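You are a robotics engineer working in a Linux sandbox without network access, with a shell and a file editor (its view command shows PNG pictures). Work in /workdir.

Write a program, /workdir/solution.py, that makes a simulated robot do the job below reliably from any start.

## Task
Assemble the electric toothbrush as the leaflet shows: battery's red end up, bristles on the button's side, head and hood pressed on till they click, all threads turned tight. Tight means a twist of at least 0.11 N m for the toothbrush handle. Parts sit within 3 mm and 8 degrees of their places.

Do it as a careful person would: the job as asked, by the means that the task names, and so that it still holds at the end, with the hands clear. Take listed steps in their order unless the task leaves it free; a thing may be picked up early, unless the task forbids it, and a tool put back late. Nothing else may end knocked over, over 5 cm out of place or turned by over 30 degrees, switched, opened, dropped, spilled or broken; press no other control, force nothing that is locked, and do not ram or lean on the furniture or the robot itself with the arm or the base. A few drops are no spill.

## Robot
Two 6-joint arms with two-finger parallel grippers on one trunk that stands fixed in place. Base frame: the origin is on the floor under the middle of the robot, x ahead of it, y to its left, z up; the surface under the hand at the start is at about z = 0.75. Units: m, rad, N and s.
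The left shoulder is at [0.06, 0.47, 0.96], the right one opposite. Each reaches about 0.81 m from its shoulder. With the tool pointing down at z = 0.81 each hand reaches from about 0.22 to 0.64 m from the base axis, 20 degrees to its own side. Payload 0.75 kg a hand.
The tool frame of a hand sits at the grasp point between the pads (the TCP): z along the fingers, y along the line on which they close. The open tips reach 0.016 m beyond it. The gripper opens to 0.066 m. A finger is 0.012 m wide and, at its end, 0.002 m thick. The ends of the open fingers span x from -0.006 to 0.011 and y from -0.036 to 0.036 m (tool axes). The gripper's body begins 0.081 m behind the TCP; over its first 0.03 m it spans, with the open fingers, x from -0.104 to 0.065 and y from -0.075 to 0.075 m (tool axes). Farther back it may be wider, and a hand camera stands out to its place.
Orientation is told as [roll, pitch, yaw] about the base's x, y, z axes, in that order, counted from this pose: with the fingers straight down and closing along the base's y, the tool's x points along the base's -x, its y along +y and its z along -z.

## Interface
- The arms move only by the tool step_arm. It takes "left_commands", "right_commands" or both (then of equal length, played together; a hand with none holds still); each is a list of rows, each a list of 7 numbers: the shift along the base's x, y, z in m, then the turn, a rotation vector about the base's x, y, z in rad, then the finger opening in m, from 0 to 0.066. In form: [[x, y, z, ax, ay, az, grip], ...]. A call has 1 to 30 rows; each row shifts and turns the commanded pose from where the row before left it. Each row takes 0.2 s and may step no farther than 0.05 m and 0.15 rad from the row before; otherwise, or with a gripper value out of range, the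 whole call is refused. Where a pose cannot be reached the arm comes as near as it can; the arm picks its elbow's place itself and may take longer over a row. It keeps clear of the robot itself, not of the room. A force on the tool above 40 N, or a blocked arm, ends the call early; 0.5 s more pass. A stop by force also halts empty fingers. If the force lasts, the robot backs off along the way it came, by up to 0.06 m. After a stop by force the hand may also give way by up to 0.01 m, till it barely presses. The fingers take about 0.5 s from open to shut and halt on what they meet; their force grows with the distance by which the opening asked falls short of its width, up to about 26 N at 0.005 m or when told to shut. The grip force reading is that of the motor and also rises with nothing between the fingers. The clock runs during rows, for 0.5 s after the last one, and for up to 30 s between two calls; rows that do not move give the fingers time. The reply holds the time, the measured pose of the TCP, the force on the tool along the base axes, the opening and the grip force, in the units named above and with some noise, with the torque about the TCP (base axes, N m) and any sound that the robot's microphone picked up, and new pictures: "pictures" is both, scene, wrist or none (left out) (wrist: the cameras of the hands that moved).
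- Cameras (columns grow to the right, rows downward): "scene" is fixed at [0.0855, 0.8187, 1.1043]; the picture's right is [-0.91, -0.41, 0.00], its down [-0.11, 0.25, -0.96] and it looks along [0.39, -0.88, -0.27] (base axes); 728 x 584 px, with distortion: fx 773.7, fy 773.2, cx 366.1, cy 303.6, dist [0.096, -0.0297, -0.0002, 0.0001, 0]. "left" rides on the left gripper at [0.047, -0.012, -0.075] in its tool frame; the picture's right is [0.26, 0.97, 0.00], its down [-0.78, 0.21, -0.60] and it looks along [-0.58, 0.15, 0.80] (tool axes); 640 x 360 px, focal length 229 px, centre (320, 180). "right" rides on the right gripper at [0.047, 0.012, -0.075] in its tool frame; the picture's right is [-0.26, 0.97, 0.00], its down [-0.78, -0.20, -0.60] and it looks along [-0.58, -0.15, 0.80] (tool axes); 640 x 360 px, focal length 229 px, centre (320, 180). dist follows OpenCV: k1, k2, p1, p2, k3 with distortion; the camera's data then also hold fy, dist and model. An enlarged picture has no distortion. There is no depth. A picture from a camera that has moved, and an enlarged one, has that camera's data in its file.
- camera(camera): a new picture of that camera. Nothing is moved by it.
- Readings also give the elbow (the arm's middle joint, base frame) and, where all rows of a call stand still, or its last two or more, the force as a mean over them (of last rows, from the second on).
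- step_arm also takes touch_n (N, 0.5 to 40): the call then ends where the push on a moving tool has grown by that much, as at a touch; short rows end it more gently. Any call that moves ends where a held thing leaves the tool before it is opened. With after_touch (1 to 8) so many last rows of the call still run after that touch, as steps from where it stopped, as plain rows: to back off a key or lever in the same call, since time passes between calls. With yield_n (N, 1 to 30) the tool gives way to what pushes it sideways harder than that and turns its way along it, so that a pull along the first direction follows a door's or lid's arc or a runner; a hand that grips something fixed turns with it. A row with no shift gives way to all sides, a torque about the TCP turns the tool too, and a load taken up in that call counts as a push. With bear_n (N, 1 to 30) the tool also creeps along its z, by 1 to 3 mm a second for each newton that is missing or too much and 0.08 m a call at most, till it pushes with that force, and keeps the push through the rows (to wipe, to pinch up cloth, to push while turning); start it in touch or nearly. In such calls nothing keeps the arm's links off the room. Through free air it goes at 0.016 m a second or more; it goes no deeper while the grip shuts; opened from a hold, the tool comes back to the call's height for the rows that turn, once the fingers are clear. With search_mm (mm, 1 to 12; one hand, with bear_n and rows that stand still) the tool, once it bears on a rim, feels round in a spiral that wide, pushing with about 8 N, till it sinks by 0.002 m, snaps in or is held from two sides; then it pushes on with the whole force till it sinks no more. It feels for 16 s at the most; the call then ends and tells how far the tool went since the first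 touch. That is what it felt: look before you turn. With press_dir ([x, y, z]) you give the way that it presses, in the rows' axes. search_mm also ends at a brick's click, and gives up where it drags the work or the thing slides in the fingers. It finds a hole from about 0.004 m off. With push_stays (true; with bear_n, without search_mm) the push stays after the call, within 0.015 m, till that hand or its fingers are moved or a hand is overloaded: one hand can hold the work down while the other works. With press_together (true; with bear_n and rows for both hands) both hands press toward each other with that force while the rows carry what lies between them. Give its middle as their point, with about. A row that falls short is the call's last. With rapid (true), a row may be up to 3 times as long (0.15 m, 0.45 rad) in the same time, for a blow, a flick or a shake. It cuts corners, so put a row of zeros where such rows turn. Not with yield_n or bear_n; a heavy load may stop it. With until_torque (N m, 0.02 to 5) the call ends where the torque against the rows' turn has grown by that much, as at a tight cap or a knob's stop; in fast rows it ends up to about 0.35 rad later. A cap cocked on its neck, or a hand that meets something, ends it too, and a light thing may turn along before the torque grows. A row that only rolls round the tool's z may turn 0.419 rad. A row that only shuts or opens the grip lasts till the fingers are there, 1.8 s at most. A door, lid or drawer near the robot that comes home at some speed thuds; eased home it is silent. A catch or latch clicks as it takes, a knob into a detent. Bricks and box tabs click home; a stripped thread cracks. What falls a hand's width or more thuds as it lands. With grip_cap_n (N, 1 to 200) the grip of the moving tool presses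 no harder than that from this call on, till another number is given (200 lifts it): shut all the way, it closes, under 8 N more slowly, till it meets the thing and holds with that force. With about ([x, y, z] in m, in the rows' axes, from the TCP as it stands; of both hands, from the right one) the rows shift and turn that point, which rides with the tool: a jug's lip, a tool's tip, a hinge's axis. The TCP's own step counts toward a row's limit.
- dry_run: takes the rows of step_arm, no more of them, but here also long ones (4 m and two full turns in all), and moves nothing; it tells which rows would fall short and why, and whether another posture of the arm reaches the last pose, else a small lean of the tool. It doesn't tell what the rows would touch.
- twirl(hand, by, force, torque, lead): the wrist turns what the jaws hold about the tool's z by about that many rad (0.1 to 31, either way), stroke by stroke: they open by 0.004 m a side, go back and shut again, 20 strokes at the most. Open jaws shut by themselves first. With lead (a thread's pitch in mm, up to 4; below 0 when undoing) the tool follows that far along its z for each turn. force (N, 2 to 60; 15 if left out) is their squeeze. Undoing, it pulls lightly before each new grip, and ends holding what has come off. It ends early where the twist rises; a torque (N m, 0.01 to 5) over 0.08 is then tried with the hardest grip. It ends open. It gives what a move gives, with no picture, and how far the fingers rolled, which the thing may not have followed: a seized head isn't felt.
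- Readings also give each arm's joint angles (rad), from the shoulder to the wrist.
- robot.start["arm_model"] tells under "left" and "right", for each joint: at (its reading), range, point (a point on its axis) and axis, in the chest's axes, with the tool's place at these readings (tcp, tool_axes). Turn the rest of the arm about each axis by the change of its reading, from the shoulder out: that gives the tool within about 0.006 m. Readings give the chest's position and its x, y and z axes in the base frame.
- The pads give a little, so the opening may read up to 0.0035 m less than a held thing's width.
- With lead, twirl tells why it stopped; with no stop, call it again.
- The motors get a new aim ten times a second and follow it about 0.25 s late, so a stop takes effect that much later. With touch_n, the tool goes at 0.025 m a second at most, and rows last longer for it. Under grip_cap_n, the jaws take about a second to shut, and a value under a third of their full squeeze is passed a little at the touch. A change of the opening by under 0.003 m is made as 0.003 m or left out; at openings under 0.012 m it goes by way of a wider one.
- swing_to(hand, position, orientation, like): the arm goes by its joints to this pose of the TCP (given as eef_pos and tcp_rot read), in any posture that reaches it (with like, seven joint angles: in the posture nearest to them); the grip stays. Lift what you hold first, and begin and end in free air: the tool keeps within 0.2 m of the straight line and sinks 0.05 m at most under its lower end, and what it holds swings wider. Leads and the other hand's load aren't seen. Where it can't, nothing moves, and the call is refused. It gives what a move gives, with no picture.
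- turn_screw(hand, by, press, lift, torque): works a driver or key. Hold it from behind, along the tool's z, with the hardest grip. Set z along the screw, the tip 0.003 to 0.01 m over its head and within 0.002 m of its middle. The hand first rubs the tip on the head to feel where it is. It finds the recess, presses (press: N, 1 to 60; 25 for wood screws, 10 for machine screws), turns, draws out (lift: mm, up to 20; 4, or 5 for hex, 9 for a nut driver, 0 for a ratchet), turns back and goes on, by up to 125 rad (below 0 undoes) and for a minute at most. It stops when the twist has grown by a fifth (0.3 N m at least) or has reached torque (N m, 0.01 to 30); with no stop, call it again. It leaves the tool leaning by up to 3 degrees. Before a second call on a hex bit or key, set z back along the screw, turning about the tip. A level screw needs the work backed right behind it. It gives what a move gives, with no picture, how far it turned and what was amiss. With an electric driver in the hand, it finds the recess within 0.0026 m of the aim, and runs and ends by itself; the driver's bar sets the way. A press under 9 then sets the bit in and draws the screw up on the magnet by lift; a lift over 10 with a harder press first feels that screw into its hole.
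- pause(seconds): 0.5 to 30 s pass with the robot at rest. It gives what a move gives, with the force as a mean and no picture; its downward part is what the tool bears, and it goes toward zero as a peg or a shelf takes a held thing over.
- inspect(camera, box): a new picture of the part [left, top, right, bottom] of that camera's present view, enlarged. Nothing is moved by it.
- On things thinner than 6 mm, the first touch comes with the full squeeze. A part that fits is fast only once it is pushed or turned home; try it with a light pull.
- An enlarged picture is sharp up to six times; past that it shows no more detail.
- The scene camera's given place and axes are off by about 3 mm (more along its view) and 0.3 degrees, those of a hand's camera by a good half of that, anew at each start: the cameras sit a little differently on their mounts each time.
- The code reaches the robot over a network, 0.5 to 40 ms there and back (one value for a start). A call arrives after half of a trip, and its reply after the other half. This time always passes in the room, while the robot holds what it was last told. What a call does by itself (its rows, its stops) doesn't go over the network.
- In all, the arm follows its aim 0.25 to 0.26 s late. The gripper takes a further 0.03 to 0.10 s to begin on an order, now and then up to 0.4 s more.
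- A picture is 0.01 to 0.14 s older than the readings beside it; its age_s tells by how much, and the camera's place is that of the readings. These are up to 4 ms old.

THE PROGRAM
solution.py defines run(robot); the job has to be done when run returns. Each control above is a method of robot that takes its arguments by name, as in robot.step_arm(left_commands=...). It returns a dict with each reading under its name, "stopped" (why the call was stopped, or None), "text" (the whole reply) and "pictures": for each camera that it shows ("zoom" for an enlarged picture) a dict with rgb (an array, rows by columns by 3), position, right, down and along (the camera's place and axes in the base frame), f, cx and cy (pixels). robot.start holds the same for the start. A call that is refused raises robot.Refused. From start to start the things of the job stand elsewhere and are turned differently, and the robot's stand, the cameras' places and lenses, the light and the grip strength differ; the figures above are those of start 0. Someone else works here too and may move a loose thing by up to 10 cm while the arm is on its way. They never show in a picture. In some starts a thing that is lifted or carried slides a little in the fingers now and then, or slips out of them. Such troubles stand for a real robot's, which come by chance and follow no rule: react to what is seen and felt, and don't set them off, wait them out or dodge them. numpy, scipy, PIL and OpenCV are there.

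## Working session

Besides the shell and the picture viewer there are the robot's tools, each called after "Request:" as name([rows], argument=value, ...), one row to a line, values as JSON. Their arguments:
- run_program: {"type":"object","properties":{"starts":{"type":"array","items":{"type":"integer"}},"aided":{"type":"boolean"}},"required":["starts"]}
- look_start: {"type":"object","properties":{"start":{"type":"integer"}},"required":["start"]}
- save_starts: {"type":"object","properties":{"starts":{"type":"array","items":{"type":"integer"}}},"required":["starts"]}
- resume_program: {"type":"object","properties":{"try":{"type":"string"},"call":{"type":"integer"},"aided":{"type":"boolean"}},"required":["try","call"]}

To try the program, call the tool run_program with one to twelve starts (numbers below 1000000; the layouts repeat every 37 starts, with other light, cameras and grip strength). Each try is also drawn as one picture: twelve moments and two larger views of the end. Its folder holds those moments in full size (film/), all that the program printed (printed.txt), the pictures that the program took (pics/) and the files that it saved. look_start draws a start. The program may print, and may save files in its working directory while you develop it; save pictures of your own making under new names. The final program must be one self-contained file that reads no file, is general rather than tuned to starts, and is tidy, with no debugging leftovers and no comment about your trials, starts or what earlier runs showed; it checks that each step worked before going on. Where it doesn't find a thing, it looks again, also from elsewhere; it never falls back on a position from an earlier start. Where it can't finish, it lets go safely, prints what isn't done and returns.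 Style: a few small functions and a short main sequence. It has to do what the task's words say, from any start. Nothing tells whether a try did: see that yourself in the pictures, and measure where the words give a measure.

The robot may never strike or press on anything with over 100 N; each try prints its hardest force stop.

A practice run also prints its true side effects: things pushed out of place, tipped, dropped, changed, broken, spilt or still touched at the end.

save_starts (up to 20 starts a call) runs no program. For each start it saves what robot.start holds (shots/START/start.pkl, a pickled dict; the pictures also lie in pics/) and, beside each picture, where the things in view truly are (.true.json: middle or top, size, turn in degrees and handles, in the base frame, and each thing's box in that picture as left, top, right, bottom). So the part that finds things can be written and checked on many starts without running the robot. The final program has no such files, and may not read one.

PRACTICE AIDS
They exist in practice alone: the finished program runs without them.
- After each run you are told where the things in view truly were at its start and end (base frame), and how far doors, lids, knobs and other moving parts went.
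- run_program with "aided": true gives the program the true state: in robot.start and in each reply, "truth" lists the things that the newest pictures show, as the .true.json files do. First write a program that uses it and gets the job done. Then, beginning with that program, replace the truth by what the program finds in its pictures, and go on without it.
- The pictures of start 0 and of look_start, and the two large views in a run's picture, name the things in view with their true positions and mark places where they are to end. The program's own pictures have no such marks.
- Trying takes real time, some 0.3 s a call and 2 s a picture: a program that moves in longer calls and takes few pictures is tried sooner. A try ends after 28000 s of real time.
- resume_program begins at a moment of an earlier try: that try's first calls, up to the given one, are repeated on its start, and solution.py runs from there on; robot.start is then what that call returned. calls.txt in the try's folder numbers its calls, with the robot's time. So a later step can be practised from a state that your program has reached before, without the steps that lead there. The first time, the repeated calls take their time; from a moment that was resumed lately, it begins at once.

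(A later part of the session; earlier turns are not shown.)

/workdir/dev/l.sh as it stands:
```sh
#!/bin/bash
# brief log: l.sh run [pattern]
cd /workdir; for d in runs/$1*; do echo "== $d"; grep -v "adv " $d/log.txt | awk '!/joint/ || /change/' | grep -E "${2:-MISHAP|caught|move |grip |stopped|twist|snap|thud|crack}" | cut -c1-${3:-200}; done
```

```bash
cd /workdir && dev/l.sh 063_start1043 "MISHAP|caught|move |grip |stopped|thud|crack|gap foot|grasp foot|sight foot|site" 260; dev/l.sh 063_start1045 "MISHAP|caught|move |grip |stopped|thud|crack|gap foot|grasp foot|misfit|site|^   \[s|find|landmark" 260
```

```text
== runs/063_start1043
- site  here=[0.45,0.17,0.75] cost=0.91 best=[0.34,0.13,0.75] there=0.25
- move foot to=[336.5,132.4,750.0] axis=[0.0,0.0,1.0] tilt=-0.0 left=1.0
6 sight foot [0.63]
- grasp foot miss=[-0.32,-0.43,-0.44] turn=[-0.16,-0.02,0.14]
- gap foot gap=0.0 force=25.7
   MISHAP @69 Mishap('the fingers missed the foot') place_foot:2272 move:1825 pick:1734 shut_on:1721
- site  here=[0.37,0.15,0.75] cost=0.4 best=[0.33,0.13,0.75] there=0.19
- site  here=[0.37,0.15,0.75] cost=0.4 best=[0.33,0.13,0.75] there=0.19
- grip battery cost=1.1 tilt=-0.0 left=1.0 take=0.0
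- grip handle cost=1.8 tilt=70.0 left=1.0 take=0.05
43 sight foot [0.64]
- footgrip  miss=[-0.4,-0.35,-0.32] gap=32.4
46 sight foot [0.62]
- grip ring cost=1.5 tilt=20.0 left=1.0 take=0.08
- grip head cost=1.4 tilt=20.0 left=1.0 take=0.01
59 sight foot [0.6]
60 sight foot [0.61]
61 sight foot [0.63]
62 sight foot [0.64]
63 sight foot [0.66]
- grip hood cost=1.4 tilt=35.0 left=1.0 take=0.0
== runs/063_start1045
- landmark leaflet 0.58 at=[504.8,131.6,750.2]
- landmark boards [0.37, 0.17] at=[[300.0,272.1,750.2],[322.3,-64.3,750.2]]
- landmark foot 0.56 at=[362.2,103.5,750.0]
- landmark leaflet 0.32 at=[500.5,124.8,750.2]
- landmark boards [0.48, 0.34] at=[[302.5,273.7,750.2],[316.4,-64.7,750.0]]
- landmark foot 0.68 at=[364.1,104.3,749.5]
- find ring 0.65 at=[316.2,-3.2,769.5] axis=[0.0,0.0,1.0]
- find battery 0.58 at=[280.7,323.2,783.0] axis=[0.0,0.0,1.0]
- find battery 0.2 at=[418.6,-110.4,753.0] axis=[-0.03,-1.0,-0.0]
- find battery 0.19 at=[413.9,-221.8,753.7] axis=[0.02,1.0,0.01]
- find battery 0.16 at=[410.1,-253.4,775.0] axis=[-0.0,0.0,1.0]
- find battery 0.15 at=[431.3,-249.2,756.2] axis=[-0.96,0.28,0.02]
- find handle 0.36 at=[364.4,316.3,762.5] axis=[-0.44,0.9,-0.02]
- find handle 0.31 at=[378.6,285.9,763.9] axis=[0.43,-0.9,0.07]
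- find handle 0.24 at=[296.4,-95.6,770.2] axis=[0.3,0.95,0.05]
- find handle 0.2 at=[306.8,332.4,779.0] axis=[-0.97,-0.23,-0.12]
- find head 0.5 at=[316.1,-63.1,789.9] axis=[0.0,0.0,1.0]
- find head 0.25 at=[354.5,275.8,761.9] axis=[0.46,-0.88,0.08]
- find head 0.22 at=[358.5,-68.1,755.5] axis=[-0.13,0.99,-0.05]
- find head 0.22 at=[358.3,-58.2,753.8] axis=[-0.13,-0.99,-0.02]
- find head 0.21 at=[323.9,-160.0,753.3] axis=[-1.0,0.04,0.07]
- find head 0.2 at=[357.5,-14.2,752.3] axis=[-0.13,0.99,0.05]
- find head 0.19 at=[367.4,294.6,759.8] axis=[-0.54,0.83,-0.12]
- find head 0.19 at=[344.6,219.7,752.9] axis=[-0.79,-0.58,0.2]
- find head 0.18 at=[355.3,-124.7,751.5] axis=[-0.06,0.99,0.12]
- find head 0.18 at=[356.7,1.0,751.1] axis=[-0.01,-0.99,0.11]
- find head 0.17 at=[321.8,324.6,753.0] axis=[0.54,-0.84,0.09]
- find hood 0.4 at=[294.5,-107.5,768.8] axis=[0.31,0.95,0.01]
- find hood 0.39 at=[294.3,-108.2,768.9] axis=[-0.31,-0.95,-0.0]
- find hood 0.28 at=[371.0,304.4,761.9] axis=[0.4,-0.92,0.04]
- find hood 0.27 at=[370.8,306.0,761.4] axis=[-0.41,0.91,-0.02]
- find hood 0.23 at=[368.1,-121.9,759.2] axis=[-0.01,1.0,-0.05]
- find hood 0.23 at=[337.1,326.0,759.4] axis=[-0.5,0.86,0.06]
- find hood 0.16 at=[385.4,89.1,758.1] axis=[-0.74,0.66,-0.09]
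   [s1 @77 t=127 470MB]
- site  here=[0.36,0.11,0.75] cost=0.57 best=[0.33,0.11,0.75] there=0.07
- move foot to=[330.6,109.3,750.0] axis=[0.0,0.0,1.0] tilt=-0.0 left=1.0
- grasp foot miss=[-0.3,0.74,0.61] turn=[0.18,0.25,-0.29]
- gap foot gap=0.0 force=25.8
   MISHAP @94 Mishap('the fingers missed the foot') place_foot:2272 move:1825 pick:1734 shut_on:1721
- landmark leaflet 0.38 at=[501.3,125.9,750.4]
- landmark boards [0.48, 0.5] at=[[302.7,275.8,749.8],[315.7,-62.9,749.3]]
- landmark foot 0.52 at=[341.1,162.1,749.6]
- find ring 0.59 at=[316.7,-3.0,768.8] axis=[0.0,0.0,1.0]
- find battery 0.62 at=[281.2,324.1,783.0] axis=[-0.0,0.0,1.0]
- find battery 0.2 at=[158.9,-326.3,762.1] axis=[0.0,-1.0,-0.02]
- find battery 0.2 at=[281.5,323.8,774.4] axis=[-0.2,-0.98,0.06]
- find battery 0.19 at=[281.3,323.4,768.7] axis=[0.19,0.98,0.05]
- find battery 0.16 at=[420.6,-248.2,756.1] axis=[-1.0,0.05,0.06]
- find battery 0.15 at=[381.8,-247.0,757.5] axis=[1.0,0.02,-0.01]
- find handle 0.53 at=[365.1,315.6,761.6] axis=[-0.43,0.9,-0.02]
- find handle 0.35 at=[378.9,286.2,762.8] axis=[0.43,-0.9,0.06]
- find handle 0.21 at=[298.7,-94.0,767.6] axis=[0.33,0.94,0.02]
- find handle 0.21 at=[290.1,-120.3,768.8] axis=[-0.33,-0.94,0.03]
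- find handle 0.19 at=[365.5,200.0,763.7] axis=[-0.27,-0.95,0.16]
- find head 0.48 at=[316.3,-63.0,789.2] axis=[0.0,0.0,1.0]
- find head 0.24 at=[358.1,288.1,761.8] axis=[-0.31,0.95,-0.1]
- find head 0.24 at=[373.8,317.7,757.3] axis=[0.46,-0.89,0.04]
- find head 0.23 at=[360.7,284.2,768.1] axis=[0.46,-0.89,-0.03]
- find head 0.23 at=[381.9,310.7,753.9] axis=[-0.39,0.92,0.01]
- find head 0.21 at=[332.8,314.1,759.5] axis=[-0.53,0.84,0.15]
- find head 0.21 at=[394.4,288.7,753.1] axis=[0.42,-0.91,0.02]
- find head 0.2 at=[356.9,-1.6,750.9] axis=[-0.0,-0.99,0.11]
- find head 0.19 at=[299.3,-119.6,767.6] axis=[0.36,0.92,0.17]
- find head 0.18 at=[358.5,-126.9,753.2] axis=[-0.09,1.0,0.02]
- find head 0.16 at=[356.5,-63.0,750.0] axis=[-0.0,-0.99,0.13]
- find head 0.15 at=[319.0,327.8,752.2] axis=[0.45,-0.88,0.12]
- find hood 0.6 at=[294.0,-107.8,768.6] axis=[0.33,0.94,-0.01]
- find hood 0.45 at=[293.7,-108.7,768.7] axis=[-0.33,-0.94,0.01]
- find hood 0.3 at=[372.2,304.6,761.2] axis=[0.45,-0.89,0.05]
- find hood 0.27 at=[369.5,303.3,763.0] axis=[-0.4,0.92,0.0]
- find hood 0.24 at=[354.1,293.5,759.3] axis=[-0.48,0.88,0.01]
- find hood 0.2 at=[337.4,329.2,758.8] axis=[-0.55,0.83,0.06]
- find hood 0.2 at=[368.6,165.4,756.3] axis=[-0.98,-0.18,0.06]
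- find hood 0.2 at=[358.4,294.6,762.8] axis=[0.55,-0.83,0.07]
- site  here=[0.34,0.16,0.75] cost=0.59 best=[0.33,0.13,0.75] there=0.07
- move foot to=[331.6,128.1,750.0] axis=[0.0,0.0,1.0] tilt=-0.0 left=1.0
- grasp foot miss=[0.35,-0.18,-0.28] turn=[-0.3,-0.46,-0.28]
- gap foot gap=27.8 force=32.7
- site  here=[0.33,0.13,0.75] cost=0.04 best=[0.33,0.13,0.75] there=0.04
   [s2 @202 t=237 534MB]
- grip battery cost=1.1 tilt=-0.0 left=1.0 take=0.0
   [s3 @260 t=245 534MB]
- grip handle cost=2.5 tilt=62.0 left=1.0 take=0.1
   [s4 @353 t=260 534MB]
   [s5 @432 t=267 534MB]
- footgrip  miss=[0.07,-0.16,0.7] gap=32.5
   [s6 @511 t=270 534MB]
- grip ring cost=1.5 tilt=20.0 left=1.0 take=0.07
   [s7 @569 t=281 534MB]
- grip head cost=99.0 tilt=-125.0 left=1.0 take=0.13
- move hood to=[499.4,-143.9,762.0] axis=[-1.0,0.0,0.0] tilt=70.0 left=0.0
- grip head cost=1.1 tilt=20.0 left=1.0 take=0.0
   [s8 @707 t=326 534MB]
- grip hood cost=3.0 tilt=90.0 left=0.0 take=0.3
- caught hood at=115.5 amiss=[1.8,1.0]
- caught hood at=123.3 amiss=[11.9,1.2]
   !1003 step_arm {'heard': 'thud'}
151 misfit hood [0.05, 0.32, 0.07]
152 misfit hood [0.05, 0.37, 0.07]
- landmark leaflet 0.34 at=[499.7,126.0,750.5]
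- landmark boards [0.41, 0.36] at=[[303.3,273.3,749.8],[318.0,-61.0,749.3]]
- landmark foot 0.43 at=[327.5,126.9,750.2]
- find hood 0.34 at=[391.2,56.4,759.4] axis=[-0.03,-1.0,0.0]
- find hood 0.31 at=[391.1,57.8,759.6] axis=[0.0,1.0,0.02]
- find hood 0.26 at=[442.6,349.5,791.9] axis=[-0.0,-0.0,1.0]
- find hood 0.21 at=[355.2,-72.3,771.8] axis=[0.01,1.0,-0.0]
- find hood 0.21 at=[359.9,123.5,753.7] axis=[0.99,-0.14,-0.01]
- find hood 0.21 at=[357.8,123.5,754.1] axis=[-0.99,0.14,0.03]
- find hood 0.2 at=[374.2,-24.1,763.5] axis=[-0.21,-0.98,-0.02]
- find hood 0.2 at=[354.1,-72.4,769.6] axis=[-0.03,-1.0,-0.01]
- find hood 0.19 at=[398.7,-23.4,763.3] axis=[-0.18,0.98,-0.1]
- find hood 0.18 at=[402.1,-38.9,766.9] axis=[0.13,-0.99,-0.02]
- grip hood cost=2.1 tilt=80.0 left=1.0 take=0.34
```

View /workdir/runs/063_start1045/film.png

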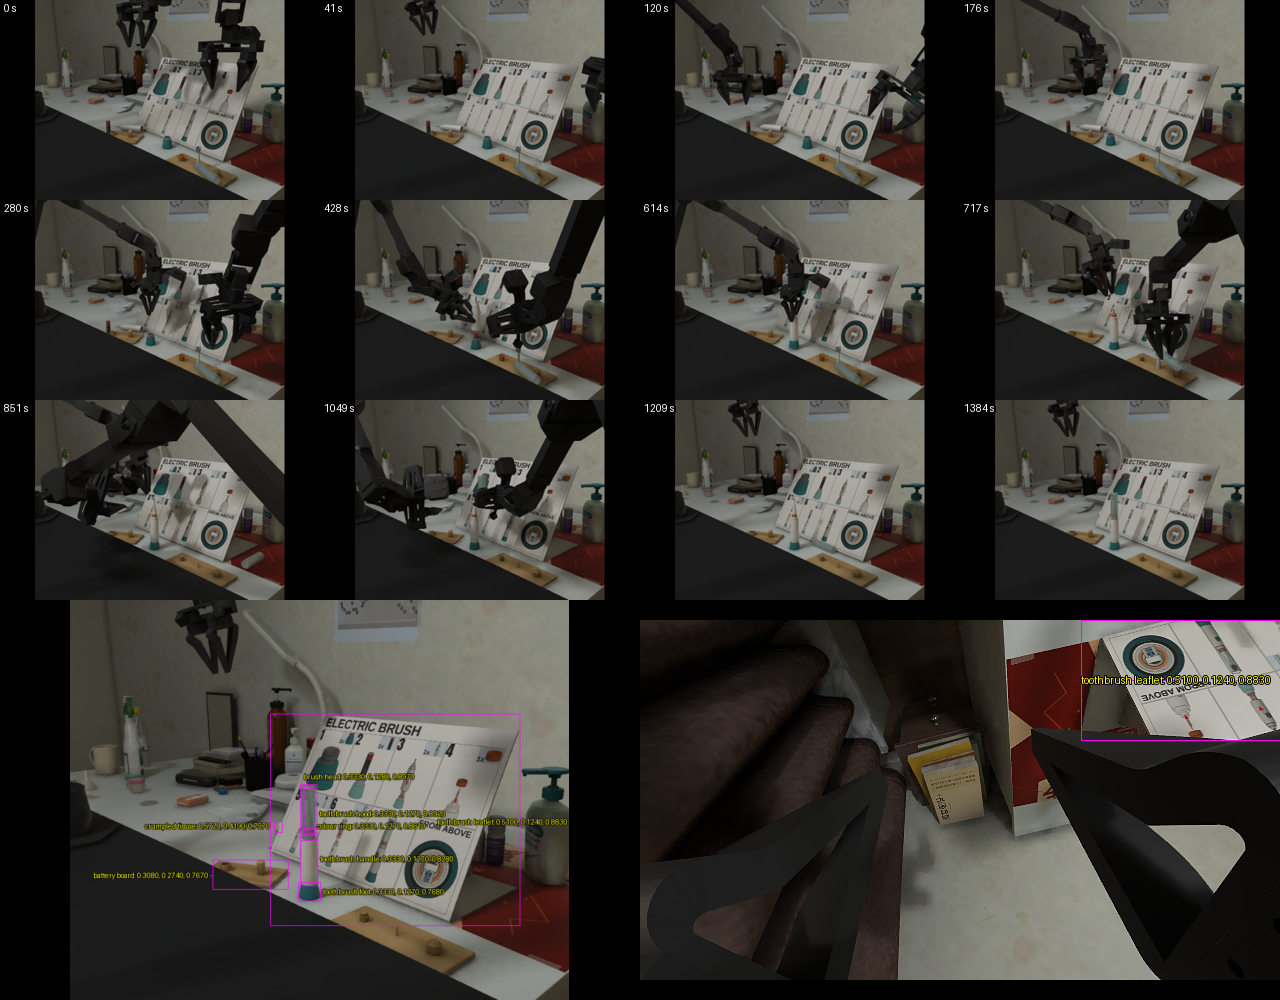

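```bash
cd /workdir && awk '/\[s8 @707/{p=1} p' runs/063_start1045/log.txt | grep -vE "find |landmark" | awk '!/joint/ || /change/' | cut -c1-260 | head -120
```

```text
   [s8 @707 t=326 534MB]
- grip hood cost=3.0 tilt=90.0 left=0.0 take=0.3
109 sight hood [0.64]
- drop hood 2.1
   adv 10.2/0.8 7.2/0.3 3.1/0.8 1.0/0.2 -0.1/0.1
   adv 5.3/0.6 3.1/0.4 0.5/0.3
- grasp hood miss=[0.27,0.34,-0.39] turn=[-0.18,0.09,0.36]
- gap hood gap=22.5 force=32.8
   [hood_held @722 t=330 534MB]
- refused right q=[0.7,0.2,1.9,0.1,0.3,-1.7] to=[1.1,0.6,1.7,-0.4,-0.8,0.4]
110 load hood 0.6 change=[0.46,0.47,-0.65,0.09,-0.69,-0.02]
   [hood_brought @735 t=332 534MB]
112 joint hood [0.3, 0.42] change=[0.23,0.34,0.53,0.0,-0.06,-0.0] off=[-14.4,7.3,197.7] tilt=[-0.3,1.0] spin=-44.3
   adv 12.1/1.3 8.5/0.2 5.0/0.7 1.8/0.7 0.6/1.1
   adv 6.1/1.4 3.3/1.6 3.1/1.5 2.2/0.3 0.9/0.2 -0.3/0.2
114 joint hood [0.32, 0.41] change=[-0.11,-0.6,-0.81,0.08,0.05,0.0] off=[-4.6,1.5,186.2] tilt=[0.31,-0.05] spin=-44.3
   adv 9.7/0.8 4.4/0.6 3.3/0.6 0.3/0.3
   adv 7.0/0.5 5.3/0.6 2.0/0.6 -0.2/0.6
116 joint hood [0.3, 0.38] change=[0.1,0.21,0.19,-0.15,0.13,-0.0] off=[-3.6,3.3,186.8] tilt=[0.77,0.34] spin=-44.1
   adv 10.9/0.5 7.4/0.6 5.9/0.2 1.7/0.5 -1.1/0.6
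   adv 5.4/1.2 4.2/1.2 0.7/1.6
118 joint hood [0.3, 0.4] change=[-0.06,-0.22,-0.18,0.38,-0.04,-0.0] off=[-3.8,1.6,187.1] tilt=[0.63,-0.25] spin=-44.0
   adv 12.4/0.5 9.1/0.5 5.0/0.7 1.6/0.9 0.6/0.8
   adv 4.2/0.8 2.1/0.6 -1.5/0.8
120 joint hood [0.29, 0.4] change=[0.03,0.0,0.35,-0.06,0.07,0.0] off=[-2.8,3.4,186.8] tilt=[0.82,0.16] spin=-44.1
   adv 36.3/1.6 36.3/1.8 36.9/2.0 36.7/0.6 33.4/0.4 33.0/0.6 29.2/0.9 25.1/0.9 22.7/1.0 18.6/1.5 18.4/1.7 17.4/2.1 16.7/0.7 12.4/0.4 11.9/0.3 9.6/0.2 7.8/0.4 5.9/0.8 3.1/0.8 -0.6/0.8
122 joint hood [0.32, 0.36] change=[-0.12,-0.25,0.04,0.27,-0.03,-0.01] off=[-0.2,1.2,149.5] tilt=[0.99,0.31] spin=-43.8
   adv 30.8/1.5 31.1/1.2 31.5/1.1 31.1/0.7 28.8/0.4 26.9/0.2 24.7/0.3 21.3/0.6 18.8/0.8 14.6/1.4 11.4/1.5 11.0/0.4 7.5/0.8 5.9/0.9 4.0/1.0 2.4/1.3 2.8/1.6 3.4/1.1 3.3/1.0 2.2/0.6
124 joint hood [0.31, 0.35] change=[0.07,0.04,0.65,-0.12,0.14,0.0] off=[4.8,0.3,120.9] tilt=[0.69,0.1] spin=-44.0
   adv 15.9/1.8 14.2/0.6 14.3/0.6 14.9/0.4 13.9/0.6 13.2/0.6
126 joint hood [0.32, 0.35] change=[-0.13,-0.37,-0.3,-0.15,0.06,0.0] off=[1.6,-0.7,115.7] tilt=[1.1,0.6] spin=-43.9
- caught hood at=115.5 amiss=[1.8,1.0]
128 joint hood [0.32, 0.46] change=[0.05,0.17,0.34,0.21,-0.03,-0.01] off=[-2.0,1.2,198.7] tilt=[1.5,0.3] spin=-43.6
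   adv 11.0/0.6 7.8/0.7 5.3/0.7 2.7/0.6 -0.7/0.3
   adv 5.1/0.2 3.3/0.2 1.1/0.1 -0.1/0.1
130 joint hood [0.28, 0.43] change=[0.04,0.18,0.06,-0.14,0.08,0.0] off=[-3.1,3.5,187.5] tilt=[0.59,-0.05] spin=-43.7
   adv 9.9/1.4 7.2/1.3 4.0/0.1 1.2/0.3 0.7/0.8
   adv 5.1/0.8 4.5/1.0 2.3/1.4 0.7/1.6 0.5/1.2
132 joint hood [0.29, 0.43] change=[-0.08,-0.2,-0.12,0.45,-0.13,-0.01] off=[-3.3,1.5,187.7] tilt=[0.56,-0.47] spin=-44.0
   adv 11.2/0.5 8.1/0.5 5.0/0.5 3.0/0.3 -1.6/0.2
   adv 5.0/0.3 1.7/0.5 -1.2/0.6
134 joint hood [0.29, 0.44] change=[-0.11,-0.37,0.24,-0.0,0.09,-0.0] off=[-2.7,1.3,187.1] tilt=[0.84,0.06] spin=-44.2
   adv 33.6/1.8 31.9/1.3 31.8/1.1 31.6/0.7 29.2/0.9 26.3/1.1 26.3/0.9 25.4/1.4 25.4/1.5 25.8/2.0 25.3/2.1 23.4/1.4 23.6/0.2 24.5/0.4 22.5/0.7 19.8/1.2 17.4/1.2 14.6/1.4 13.0/1.0 10.3/0.5 7.4/0.3 4.9/0.1 2.2/0.2 0.3/0.2
136 joint hood [0.32, 0.37] change=[-0.0,0.25,-0.46,-0.3,0.11,0.01] off=[-0.6,2.4,149.8] tilt=[1.3,1.0] spin=-44.0
   adv 33.3/2.7 33.9/2.6 32.4/1.2 31.6/0.2 31.6/0.2 29.9/0.3 25.6/0.9 23.6/1.0 18.8/1.3 17.5/1.2 17.6/0.5 13.9/0.6 12.5/0.5 11.7/1.5 12.1/1.5 12.2/1.7 11.9/1.3 11.6/1.2 11.5/0.5 11.5/0.8 9.2/1.0
138 joint hood [0.32, 0.42] change=[0.03,-0.11,0.02,-0.5,0.23,0.01] off=[0.4,0.6,131.8] tilt=[1.1,0.7] spin=-44.0
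   adv 13.3/0.6 13.6/0.7 12.5/1.3 11.1/1.6 9.5/1.0 5.5/0.8 2.9/1.0 0.2/0.5
140 joint hood [0.29, 0.33] change=[0.15,-0.01,0.12,0.58,0.1,-0.0] off=[-11.6,2.8,123.5] tilt=[1.4,-0.0] spin=-43.2
- caught hood at=123.3 amiss=[11.9,1.2]
142 joint hood [0.32, 0.42] change=[-0.13,-0.5,0.07,-0.46,0.1,0.01] off=[-9.9,1.0,197.2] tilt=[2.0,0.6] spin=-43.6
   adv 11.1/1.3 9.2/1.6 4.7/0.8 1.4/0.8 0.2/0.7
   adv 4.7/1.0 1.4/1.4 -0.5/1.4
144 joint hood [0.32, 0.4] change=[0.06,-0.07,-0.3,0.09,0.04,-0.0] off=[-1.1,1.5,186.4] tilt=[0.77,0.52] spin=-43.8
   adv 33.2/0.8 31.3/1.1 29.4/0.7 27.2/0.1 23.7/0.6 22.1/0.7 19.9/0.6 17.9/0.9 15.5/1.3 15.4/1.3 14.0/0.2 12.2/0.3 9.6/0.7 7.4/0.4 3.8/0.5 1.4/0.7 -0.3/1.0
146 joint hood [0.35, 0.38] change=[-0.17,-0.26,0.16,0.47,-0.14,-0.01] off=[1.3,1.3,149.7] tilt=[0.68,0.36] spin=-43.6
   adv 32.4/1.8 32.9/1.9 31.0/0.6 31.4/0.4 30.0/0.0 26.7/0.4 23.8/0.3 22.0/0.7 19.1/0.7 14.3/1.2 11.0/1.3 11.1/1.3 11.1/0.8 7.2/0.6 6.4/0.4 4.2/0.5 0.7/0.3
148 joint hood [0.28, 0.33] change=[0.11,0.47,-0.23,-0.44,0.17,0.0] off=[-0.4,3.7,114.4] tilt=[1.0,1.2] spin=-43.6
   adv 13.0/4.3 11.2/2.3 11.3/0.9 10.3/1.1 10.4/0.4 7.5/0.9 3.1/1.7 3.1/1.6 2.4/0.5 0.7/1.1
150 joint hood [0.3, 0.38] change=[-0.02,-0.41,-0.01,0.09,-0.07,0.0] off=[0.9,0.8,99.0] tilt=[1.0,1.5] spin=-43.3
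- press hood f=6.0 tip=96.7 F=[1.5,1.6,2.6] gap=22.5 side=[-0.04,0.04]
- press hood f=6.0 tip=91.5 F=[-1.2,-1.3,2.9] gap=22.5 side=[-0.65,-0.69]
- press hood f=6.0 tip=84.4 F=[-1.0,-1.3,4.9] gap=22.5 side=[-1.3,-1.6]
   !1003 step_arm {'heard': 'thud'}
151 misfit hood [0.05, 0.32, 0.07]
152 misfit hood [0.05, 0.37, 0.07]
   [m1009 @1009 t=394 534MB]
- edge  0.26 y=-300.6 front=-268.6
154 joint hood [0.24, 0.53] change=[1.1,-1.2,9.1,-2.1,0.9,0.1] off=[1.9,-1.8,108.1] tilt=[1.1,2.2] spin=0.1
155 sight hood [0.44, 0.41, 0.37]
- drop hood 1.4
156 ends hood [0.44, 0.43]
- drop hood 1.1
157 sight hood [0.42, 0.42, 0.42]
- drop hood -0.87
158 ends hood [0.45, 0.44]
- drop hood 0.84
159 sight hood [0.49]
- drop hood -0.61
160 ends hood [0.42, 0.41]
- drop hood -1.4
161 sight hood [0.46, 0.47, 0.47]
- drop hood -0.88
162 ends hood [0.45, 0.43]
- drop hood -0.95
163 sight hood [0.5]
- drop hood -0.64
164 ends hood [0.46, 0.43]
- drop hood -0.94
- grip hood cost=2.1 tilt=80.0 left=1.0 take=0.34
165 sight hood [0.44, 0.44, 0.44]
- drop hood -1.4
   adv 9.3/0.5 5.1/0.8 0.6/1.8
   adv 7.5/0.9 6.9/0.9 5.0/0.9 2.6/1.3 0.4/2.1
- grasp hood miss=[0.4,2.1,0.1] turn=[-0.35,-0.05,0.16]
- gap hood gap=22.5 force=32.3
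   [hood_held @1084 t=449 534MB]
- refused left q=[0.9,0.5,1.6,-0.3,0.7,-0.1] to=[0.8,-0.3,2.4,-0.5,-0.5,0.5]
166 load hood 0.36 change=[1.4,-0.7,-1.1,-1.1,-0.3,0.1]
   [hood_brought @1093 t=450 534MB]
168 joint hood [0.44, 0.56] change=[-0.2,-0.0,2.2,0.8,0.4,-0.0] off=[-3.9,-0.1,209.2] tilt=[0.18,-0.27] spin=157.0
   adv 10.1/1.2 7.7/0.2 4.8/0.6 0.9/0.9 -1.0/0.9
   adv 4.7/1.2 3.1/0.5 -0.1/0.8
170 joint hood [0.49, 0.56] change=[-0.7,-0.1,1.0,0.2,-0.2,0.0] off=[-0.6,4.0,189.9] tilt=[0.15,0.09] spin=157.5
   adv 9.1/1.4 5.3/1.1 2.9/0.5 0.4/0.4
   adv 5.7/1.1 3.0/0.7 -0.9/0.2
172 joint hood [0.51, 0.56] change=[-0.19,0.35,0.63,0.03,-0.15,-0.0] off=[-1.2,2.4,188.3] tilt=[0.49,-0.12] spin=157.6
   adv 36.0/0.7 33.8/2.3 33.8/1.5 32.6/0.3 32.1/0.2 28.9/0.5 27.1/0.4 24.9/0.2 22.6/0.1 19.8/0.2 18.3/0.2 15.1/0.6 13.2/1.1 12.8/1.2 12.6/0.1 9.0/0.6 6.7/0.4 3.0/0.3 0.9/0.3 -0.2/0.2
174 joint hood [0.55, 0.58] change=[-0.2,-0.04,-0.99,0.42,0.3,-0.0] off=[-1.6,2.3,149.1] tilt=[0.75,-0.39] spin=157.9
   adv 28.4/3.4 27.5/2.7 28.2/0.4 24.4/0.3 22.3/0.9 21.2/1.3 20.3/0.8 17.8/1.3 18.0/1.3 18.7/1.3 18.4/1.2 18.0/0.2 15.2/0.8 11.3/1.0 9.8/0.7 7.0/1.1 5.2/1.2 3.8/1.0 2.2/0.1 0.5/0.4
176 joint hood [0.49, 0.57] change=[-0.12,0.23,-0.07,0.14,0.03,-0.0] off=[-0.0,0.0,118.4] tilt=[1.1,-0.5] spin=157.7
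   adv 12.7/0.1 10.9/0.5 8.2/0.1 5.6/0.4 3.3/1.4 3.3/1.4 3.4/1.0 2.9/1.4 2.9/1.6 2.4/0.5 -0.7/0.3
178 joint hood [0.4, 0.59] change=[-0.68,0.79,0.15,-0.31,-0.23,0.02] off=[0.2,0.2,101.7] tilt=[0.44,0.16] spin=158.1
- press hood f=6.0 tip=99.7 F=[2.0,-1.1,1.0] gap=22.5 side=[0.31,0.72]
- press hood f=6.0 tip=99.7 F=[1.2,-0.4,5.6] gap=22.5 side=[0.4,0.7]
- press hood f=9.0 tip=99.4 F=[1.6,-0.9,9.4] gap=22.5 side=[0.11,0.6]
- press hood f=12.0 tip=99.3 F=[-1.3,0.0,11.5] gap=22.5 side=[0.01,0.62]
   !1178 step_arm {'heard': 'snap'}
- press hood f=15.0 tip=99.1 F=[-0.1,1.8,12.9] gap=22.5 side=[0.01,0.62]
180 joint hood [0.47, 0.59] change=[-0.25,-0.08,0.04,0.17,-0.22,-0.0] off=[0.1,-0.0,99.0] tilt=[-0.13,-0.14] spin=-0.0
   [end @1184 t=469 534MB]
```

```bash
cd /workdir && dev/show.sh 063_start1045 2 119 120 125 126 139 140 149 150; sed -n 1,260p src/c_vision.py
```

```text
# ------------------------------------------------------------------- vision

class Guess:
    """A pose that is known to within a spread: three shifts (mm), three turns (degrees) about a point."""

    def __init__(self, T, about, spread, shape=None, axes=np.eye(3)):
        self.shape = shape
        self.expect(T, about, spread, axes)

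    def expect(self, T, about, spread, axes=np.eye(3)):
        self.T = self.expected = T
        self.about = np.array(about)
        self.root = np.kron(np.eye(2), axes) * spread * np.repeat([MM, DEG], 3)

    def draw(self, count):
        return nudge(self.T, RNG.normal(size=(count, 6)) @ self.root.T * np.linspace(0, 1.6, count)[:, None] ** 0.3,
                     self.about)


class View(Guess):
    """One picture with its camera, and the edges that it shows."""

    def __init__(self, picture, white=None):
        self.rgb, self.f = picture["rgb"], picture["f"]
        self.centre = np.array([picture["cx"], picture["cy"]]) - 0.5
        if "dist" in picture:
            K = np.array([[self.f, 0, self.centre[0]], [0, self.f, self.centre[1]], [0, 0, 1]])
            self.rgb = cv2.undistort(self.rgb, K, np.array(picture["dist"], float))
        u, _, v = np.linalg.svd(np.array([picture[k] for k in ("right", "down", "along")]).T)
        super().__init__(pose(picture["position"], u @ v), picture["position"], (3, 3, 3, 0.3, 0.3, 0.3))
        self.size = np.array(self.rgb.shape[1::-1])
        self.free = np.ones(self.rgb.shape[:2], np.uint8)
        self.white = white or max(float(np.percentile(self.rgb, 90)), 30)
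        light = np.sqrt(self.rgb.astype(np.float32) / self.white + 0.03)
        r, g, b = np.moveaxis(light, 2, 0)
        self.tone = cv2.GaussianBlur(np.dstack([(r + g + b) / 3, 1.3 * (r - g), g - b]), (0, 0), 0.8)
        slope = np.abs(np.diff(cv2.blur(self.tone, (1, 5)), axis=1))
        self.grain = max(float(np.median(norm(slope))) * 2.5, 0.002)
        self.maps = {}

    def depth(self, points):
        return (points - self.T[:3, 3]) @ self.T[:3, 2]

    def project(self, points):
        q = (points - self.T[:3, 3]) @ self.T[:3, :3]
        return self.f * q[..., :2] / np.maximum(q[..., 2:], 1e-3) + self.centre

    def pixels(self, uv):
        """Column, row and whether the picture shows that place."""
        u, v = np.moveaxis(np.clip(np.rint(uv), 0, self.size - 1).astype(int), -1, 0)
        return u, v, (np.minimum(u, v) > 3) & (u < self.size[0] - 4) & (v < self.size[1] - 4) & (self.free[v, u] > 0)

    def cover(self, points, free=0):
        """Disregard what the hull of these points covers, or regard it again."""
        if self.depth(points).min() > 3 * MM:
            hull = cv2.convexHull(self.project(points).astype(np.int32))
            cv2.fillConvexPoly(self.free, hull, free)
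            cv2.polylines(self.free, [hull], True, free, 7)

    def edge_maps(self, slack):
        """For 12 directions, how clear an edge lies within slack pixels, from 0 to 255."""
        if slack not in self.maps:
            tone = cv2.GaussianBlur(self.tone, (0, 0), 0.8)
            gx, gy = cv2.Sobel(tone, -1, 1, 0, scale=1 / 8), cv2.Sobel(tone, -1, 0, 1, scale=1 / 8)
            xx, xy, yy = (gx * gx).sum(2), (gx * gy).sum(2), (gy * gy).sum(2)
            maps = []
            for c, s, _ in heading(np.arange(12) * np.pi / 12).astype(np.float32):
                square = np.maximum(xx * c * c + 2 * xy * c * s + yy * s * s, 0)
                crosswise, lengthwise = np.sqrt(square), np.sqrt(np.maximum(xx + yy - square, 0))
                m = np.maximum(crosswise - 1.5 * lengthwise - 0.3 * self.grain, 0) / (crosswise + self.grain)
                m = cv2.dilate(cv2.blur(m * self.free, (3, 3)), np.ones((slack + 1 | 1,) * 2, np.uint8))
                maps.append(cv2.GaussianBlur(m, (0, 0), slack / 2.5))
            self.maps[slack] = np.rint(255 * np.array(maps)).astype(np.uint8)
        return self.maps[slack]

    def nearest_edges(self, uv, normal, reach):
        """Distance along each normal to the likeliest edge, and how clear that is."""
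        s = np.arange(-np.ceil(reach) - 1, np.ceil(reach) + 1.1, 0.5)
        profile = 0
        for side in (-3, -1.5, 0, 1.5, 3):
            at = uv[:, None] + normal[:, None] * s[:, None] + (side * normal[:, ::-1] * (1, -1))[:, None]
            profile = profile + cv2.remap(self.tone, at.astype(np.float32), None, cv2.INTER_CUBIC,
                                          borderMode=cv2.BORDER_REPLICATE) / 5
        slope, s = norm(profile[:, 2:] - profile[:, :-2]), s[2:-2]
        before, here, after = slope[:, :-2], slope[:, 1:-1], slope[:, 2:]
        clear = np.maximum(here - 0.6 * self.grain, 0) / (here + self.grain)
        clear *= (here >= before) & (here > after)
        k = np.arange(len(uv)), (clear * np.exp(-1.5 * (s / reach) ** 2)).argmax(1)
        fine = 0.25 * (before[k] - after[k]) / np.minimum(before[k] - 2 * here[k] + after[k], -1e-9)
        return s[k[1]] + np.clip(fine, -0.5, 0.5), clear[k]


def trace(view, shape, poses, coarse=1, alike=False):
    """The outline at each pose: points, pixels, their normals, and which of them the view shows."""
    eye = place(inv(poses[:1] if alike else poses), view.T[:3, 3])
    points, tangents, seen = shape.outline(eye, coarse)
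    if len(eye) == 1:
        seen = seen & ~shape.hides(points, eye)
    points, tangents = place(poses, points), tangents @ np.swapaxes(poses[:, :3, :3], 1, 2)
    uv = view.project(points)
    normal = unit(view.project(points + 1e-4 * tangents) - uv)[..., ::-1] * (1, -1)
    return points, uv, normal, seen & view.pixels(uv)[2]


def rate(views, shape, poses, slack, alike=False):
    """A rough edge score for many poses at once."""
    scores = []
    for batch in np.array_split(poses, len(poses) // 1000 + 1):
        total = count = 0
        for view in views:
            _, uv, normal, seen = trace(view, shape, batch, 4, alike)
            u, v, _ = view.pixels(uv)
            direction = np.rint(bearing(normal) * 12 / np.pi).astype(int) % 12
            total = total + (view.edge_maps(slack)[direction, v, u] * seen).sum(1) / 255
            count = count + seen.sum(1)
        scores.append(total / (count + 8))
    return np.concatenate(scores)


def edge_terms(view, body, others, reach):
    """Normal equations for a step that lays the body's outline on the edges, and its support."""
    points, uv, normal, seen = (a[0] for a in trace(view, body.shape, body.T[None]))
    for other in others:
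        seen &= ~other.shape.hides(place(inv(other.T), points[None]), place(inv(other.T), view.T[None, :3, 3]))[0]
    if seen.sum() < 5:
        return np.zeros((6, 6)), np.zeros(6), (0, 0)
    points, uv, normal = points[seen], uv[seen], normal[seen]
    miss, clear = view.nearest_edges(uv, normal, reach)
    weight = clear * np.clip(1 - (miss / reach) ** 2, 0, 1) ** 2
    push = np.c_[normal * view.f, -((uv - view.centre) * normal).sum(1)] @ view.T[:3, :3].T
    push /= view.depth(points)[:, None]
    J = np.c_[push, np.cross(points - body.about, push)]
    A = J.T * weight / reach ** 2
    return A @ J, A @ miss, (weight.sum(), seen.sum())


def adjust(views, bodies, reaches=(4, 3, 2.5, 2, 2), cameras=True, seen_at=None):
    """Fit the bodies, and the cameras with them, to the edges. Gives each body's support from 0 to 1.
    With seen_at, the first round takes the edges at which each view alone shows each body, where it does."""
    guesses = list(bodies) + list(views) * cameras
    for reach in reaches:
        H, g = np.zeros((len(guesses), 6, len(guesses), 6)), np.zeros((len(guesses), 6))
        tally = np.zeros((len(bodies), len(views), 2))
        for i, guess in enumerate(guesses):
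            H[i, :, i] = inv(guess.root @ guess.root.T)
            g[i] = H[i, :, i] @ offset(guess.expected, guess.T, guess.about)
        for i, body in enumerate(bodies):
            others = [b for b in bodies if b is not body and norm((b.about - body.about)[:2]) < 0.15]
            for k, view in enumerate(views):
                there = body if seen_at is None else seen_at.get((body, view))
                if there is None:
                    continue
                A, b, tally[i, k] = edge_terms(view, there, others, reach)
                b = b + A @ offset(there.T, body.T, body.about)
                lever = np.eye(6)
                lever[:3, 3:] = np.cross(np.eye(3), body.about - view.about).T
                links = [(i, np.eye(6)), (len(bodies) + k, -lever)][:1 + cameras]
                for m, P in links:
                    g[m] += P.T @ b
                    for n, Q in links:
                        H[m, :, n] += P.T @ A @ Q
        steps = np.linalg.solve(H.reshape(g.size, g.size), g.ravel()).reshape(-1, 6)
        for i, guess in enumerate(guesses):
            guess.T, guess.certainty = nudge(guess.T, steps[i], guess.about), H[i, :, i]
        seen_at = None
    for view, (weight, count) in zip(views, tally.sum(0)):
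        view.support = weight / (count + 25)
    return tally[..., 0].sum(1) / (tally[..., 1].sum(1) + 25)


def hunt(views, body, count=1500, tries=4, slack=6):
    """Fit one body from the best of many poses within its spread. Gives its support."""
    poses = body.draw(count)
    results = []
    for body.T in poses[np.argsort(-rate(views, body.shape, poses, slack, alike=True))[:tries]]:
        support, = adjust(views, [body], (1.5 * slack, slack, 4, 3, 2.5, 2, 2), cameras=False)
        results.append((support, body.T))
    support, body.T = max(results, key=lambda result: result[0])
    return support


def register(view, shape, T, count=1500):
    """Move the camera so that it sees the shape at T. Gives the support."""
    body = Guess(T, view.about, 1, shape)
    body.root = view.root
    support = hunt([view], body, count)
    view.T = T @ inv(body.T) @ view.T
    return support


def screened(body, other):
    """The body's shape, less what the other hides of it."""
    return Group([(body.shape, pose())], screens=[(other.shape, inv(body.T) @ other.T)])


def hunt_alone(view, body, shape, roots):
    """Finds of a body in one view, within each spread in turn till one is good; the best first, and None last."""
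    needed, finds = 0.25, [None]
    for count, root in zip((2000, 5000), roots):
        alone = Guess(body.T, body.about, 1, shape)
        alone.root = root
        support = hunt([view], alone, count, 4, 7) if needed < 0.55 else 0
        if support > needed:
            needed, finds, alone.shape = support + 0.1, [alone] + finds, body.shape
    return finds


def settle(views, bodies, options):
    """Fit the bodies and the cameras together, from the finds that suit each other best. Gives the supports."""
    start = {guess: guess.T for guess in bodies + views}

    def fit(finds):
        for guess, T in start.items():
            guess.T = T
        return adjust(views, bodies, (2.5, 6, 4, 3, 2.5, 2, 2), seen_at=finds)

    choices = [dict(zip(options, finds)) for finds in itertools.product(*options.values())]
    return fit(max(choices, key=lambda choice: fit(choice).sum() + 0.02 * (choice is choices[0])))


def match(views, body):
    """Fit a body and the cameras to each other, hunting as far afield as both are unsure. Gives the support."""
    options = {}
    for view in views:
        carried = np.eye(6)
        carried[:3, 3:] = np.cross(np.eye(3), body.about - view.about).T
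        both = np.hstack([body.root, carried @ view.root])
        root = np.linalg.cholesky(both @ both.T)
        options[body, view] = hunt_alone(view, body, body.shape, (root, 2.5 * root))
    return settle(views, [body], options)[0]


def match_pair(views, part, base, carrier):
    """Fit the cameras to the base, then a part that goes with the carrier: a camera or the base. Gives the supports."""
    whole, base.shape = base.shape, screened(base, part)
    match(views, base)
    base.shape, correction = whole, carrier.T @ inv(carrier.expected)
    part.T = part.expected = correction @ part.expected
    part.about = place(correction, part.about)
    options = {(base, view): [base] for view in views}
    for view in views:
        spread = part.root @ part.root.T + np.diag([1, 1, 1, 0, 0, 0]) * (1.5 * MM * (view is not carrier)) ** 2
        options[part, view] = hunt_alone(view, part, screened(part, base), [np.linalg.cholesky(spread)])
    return settle(views, [part, base], options)
```

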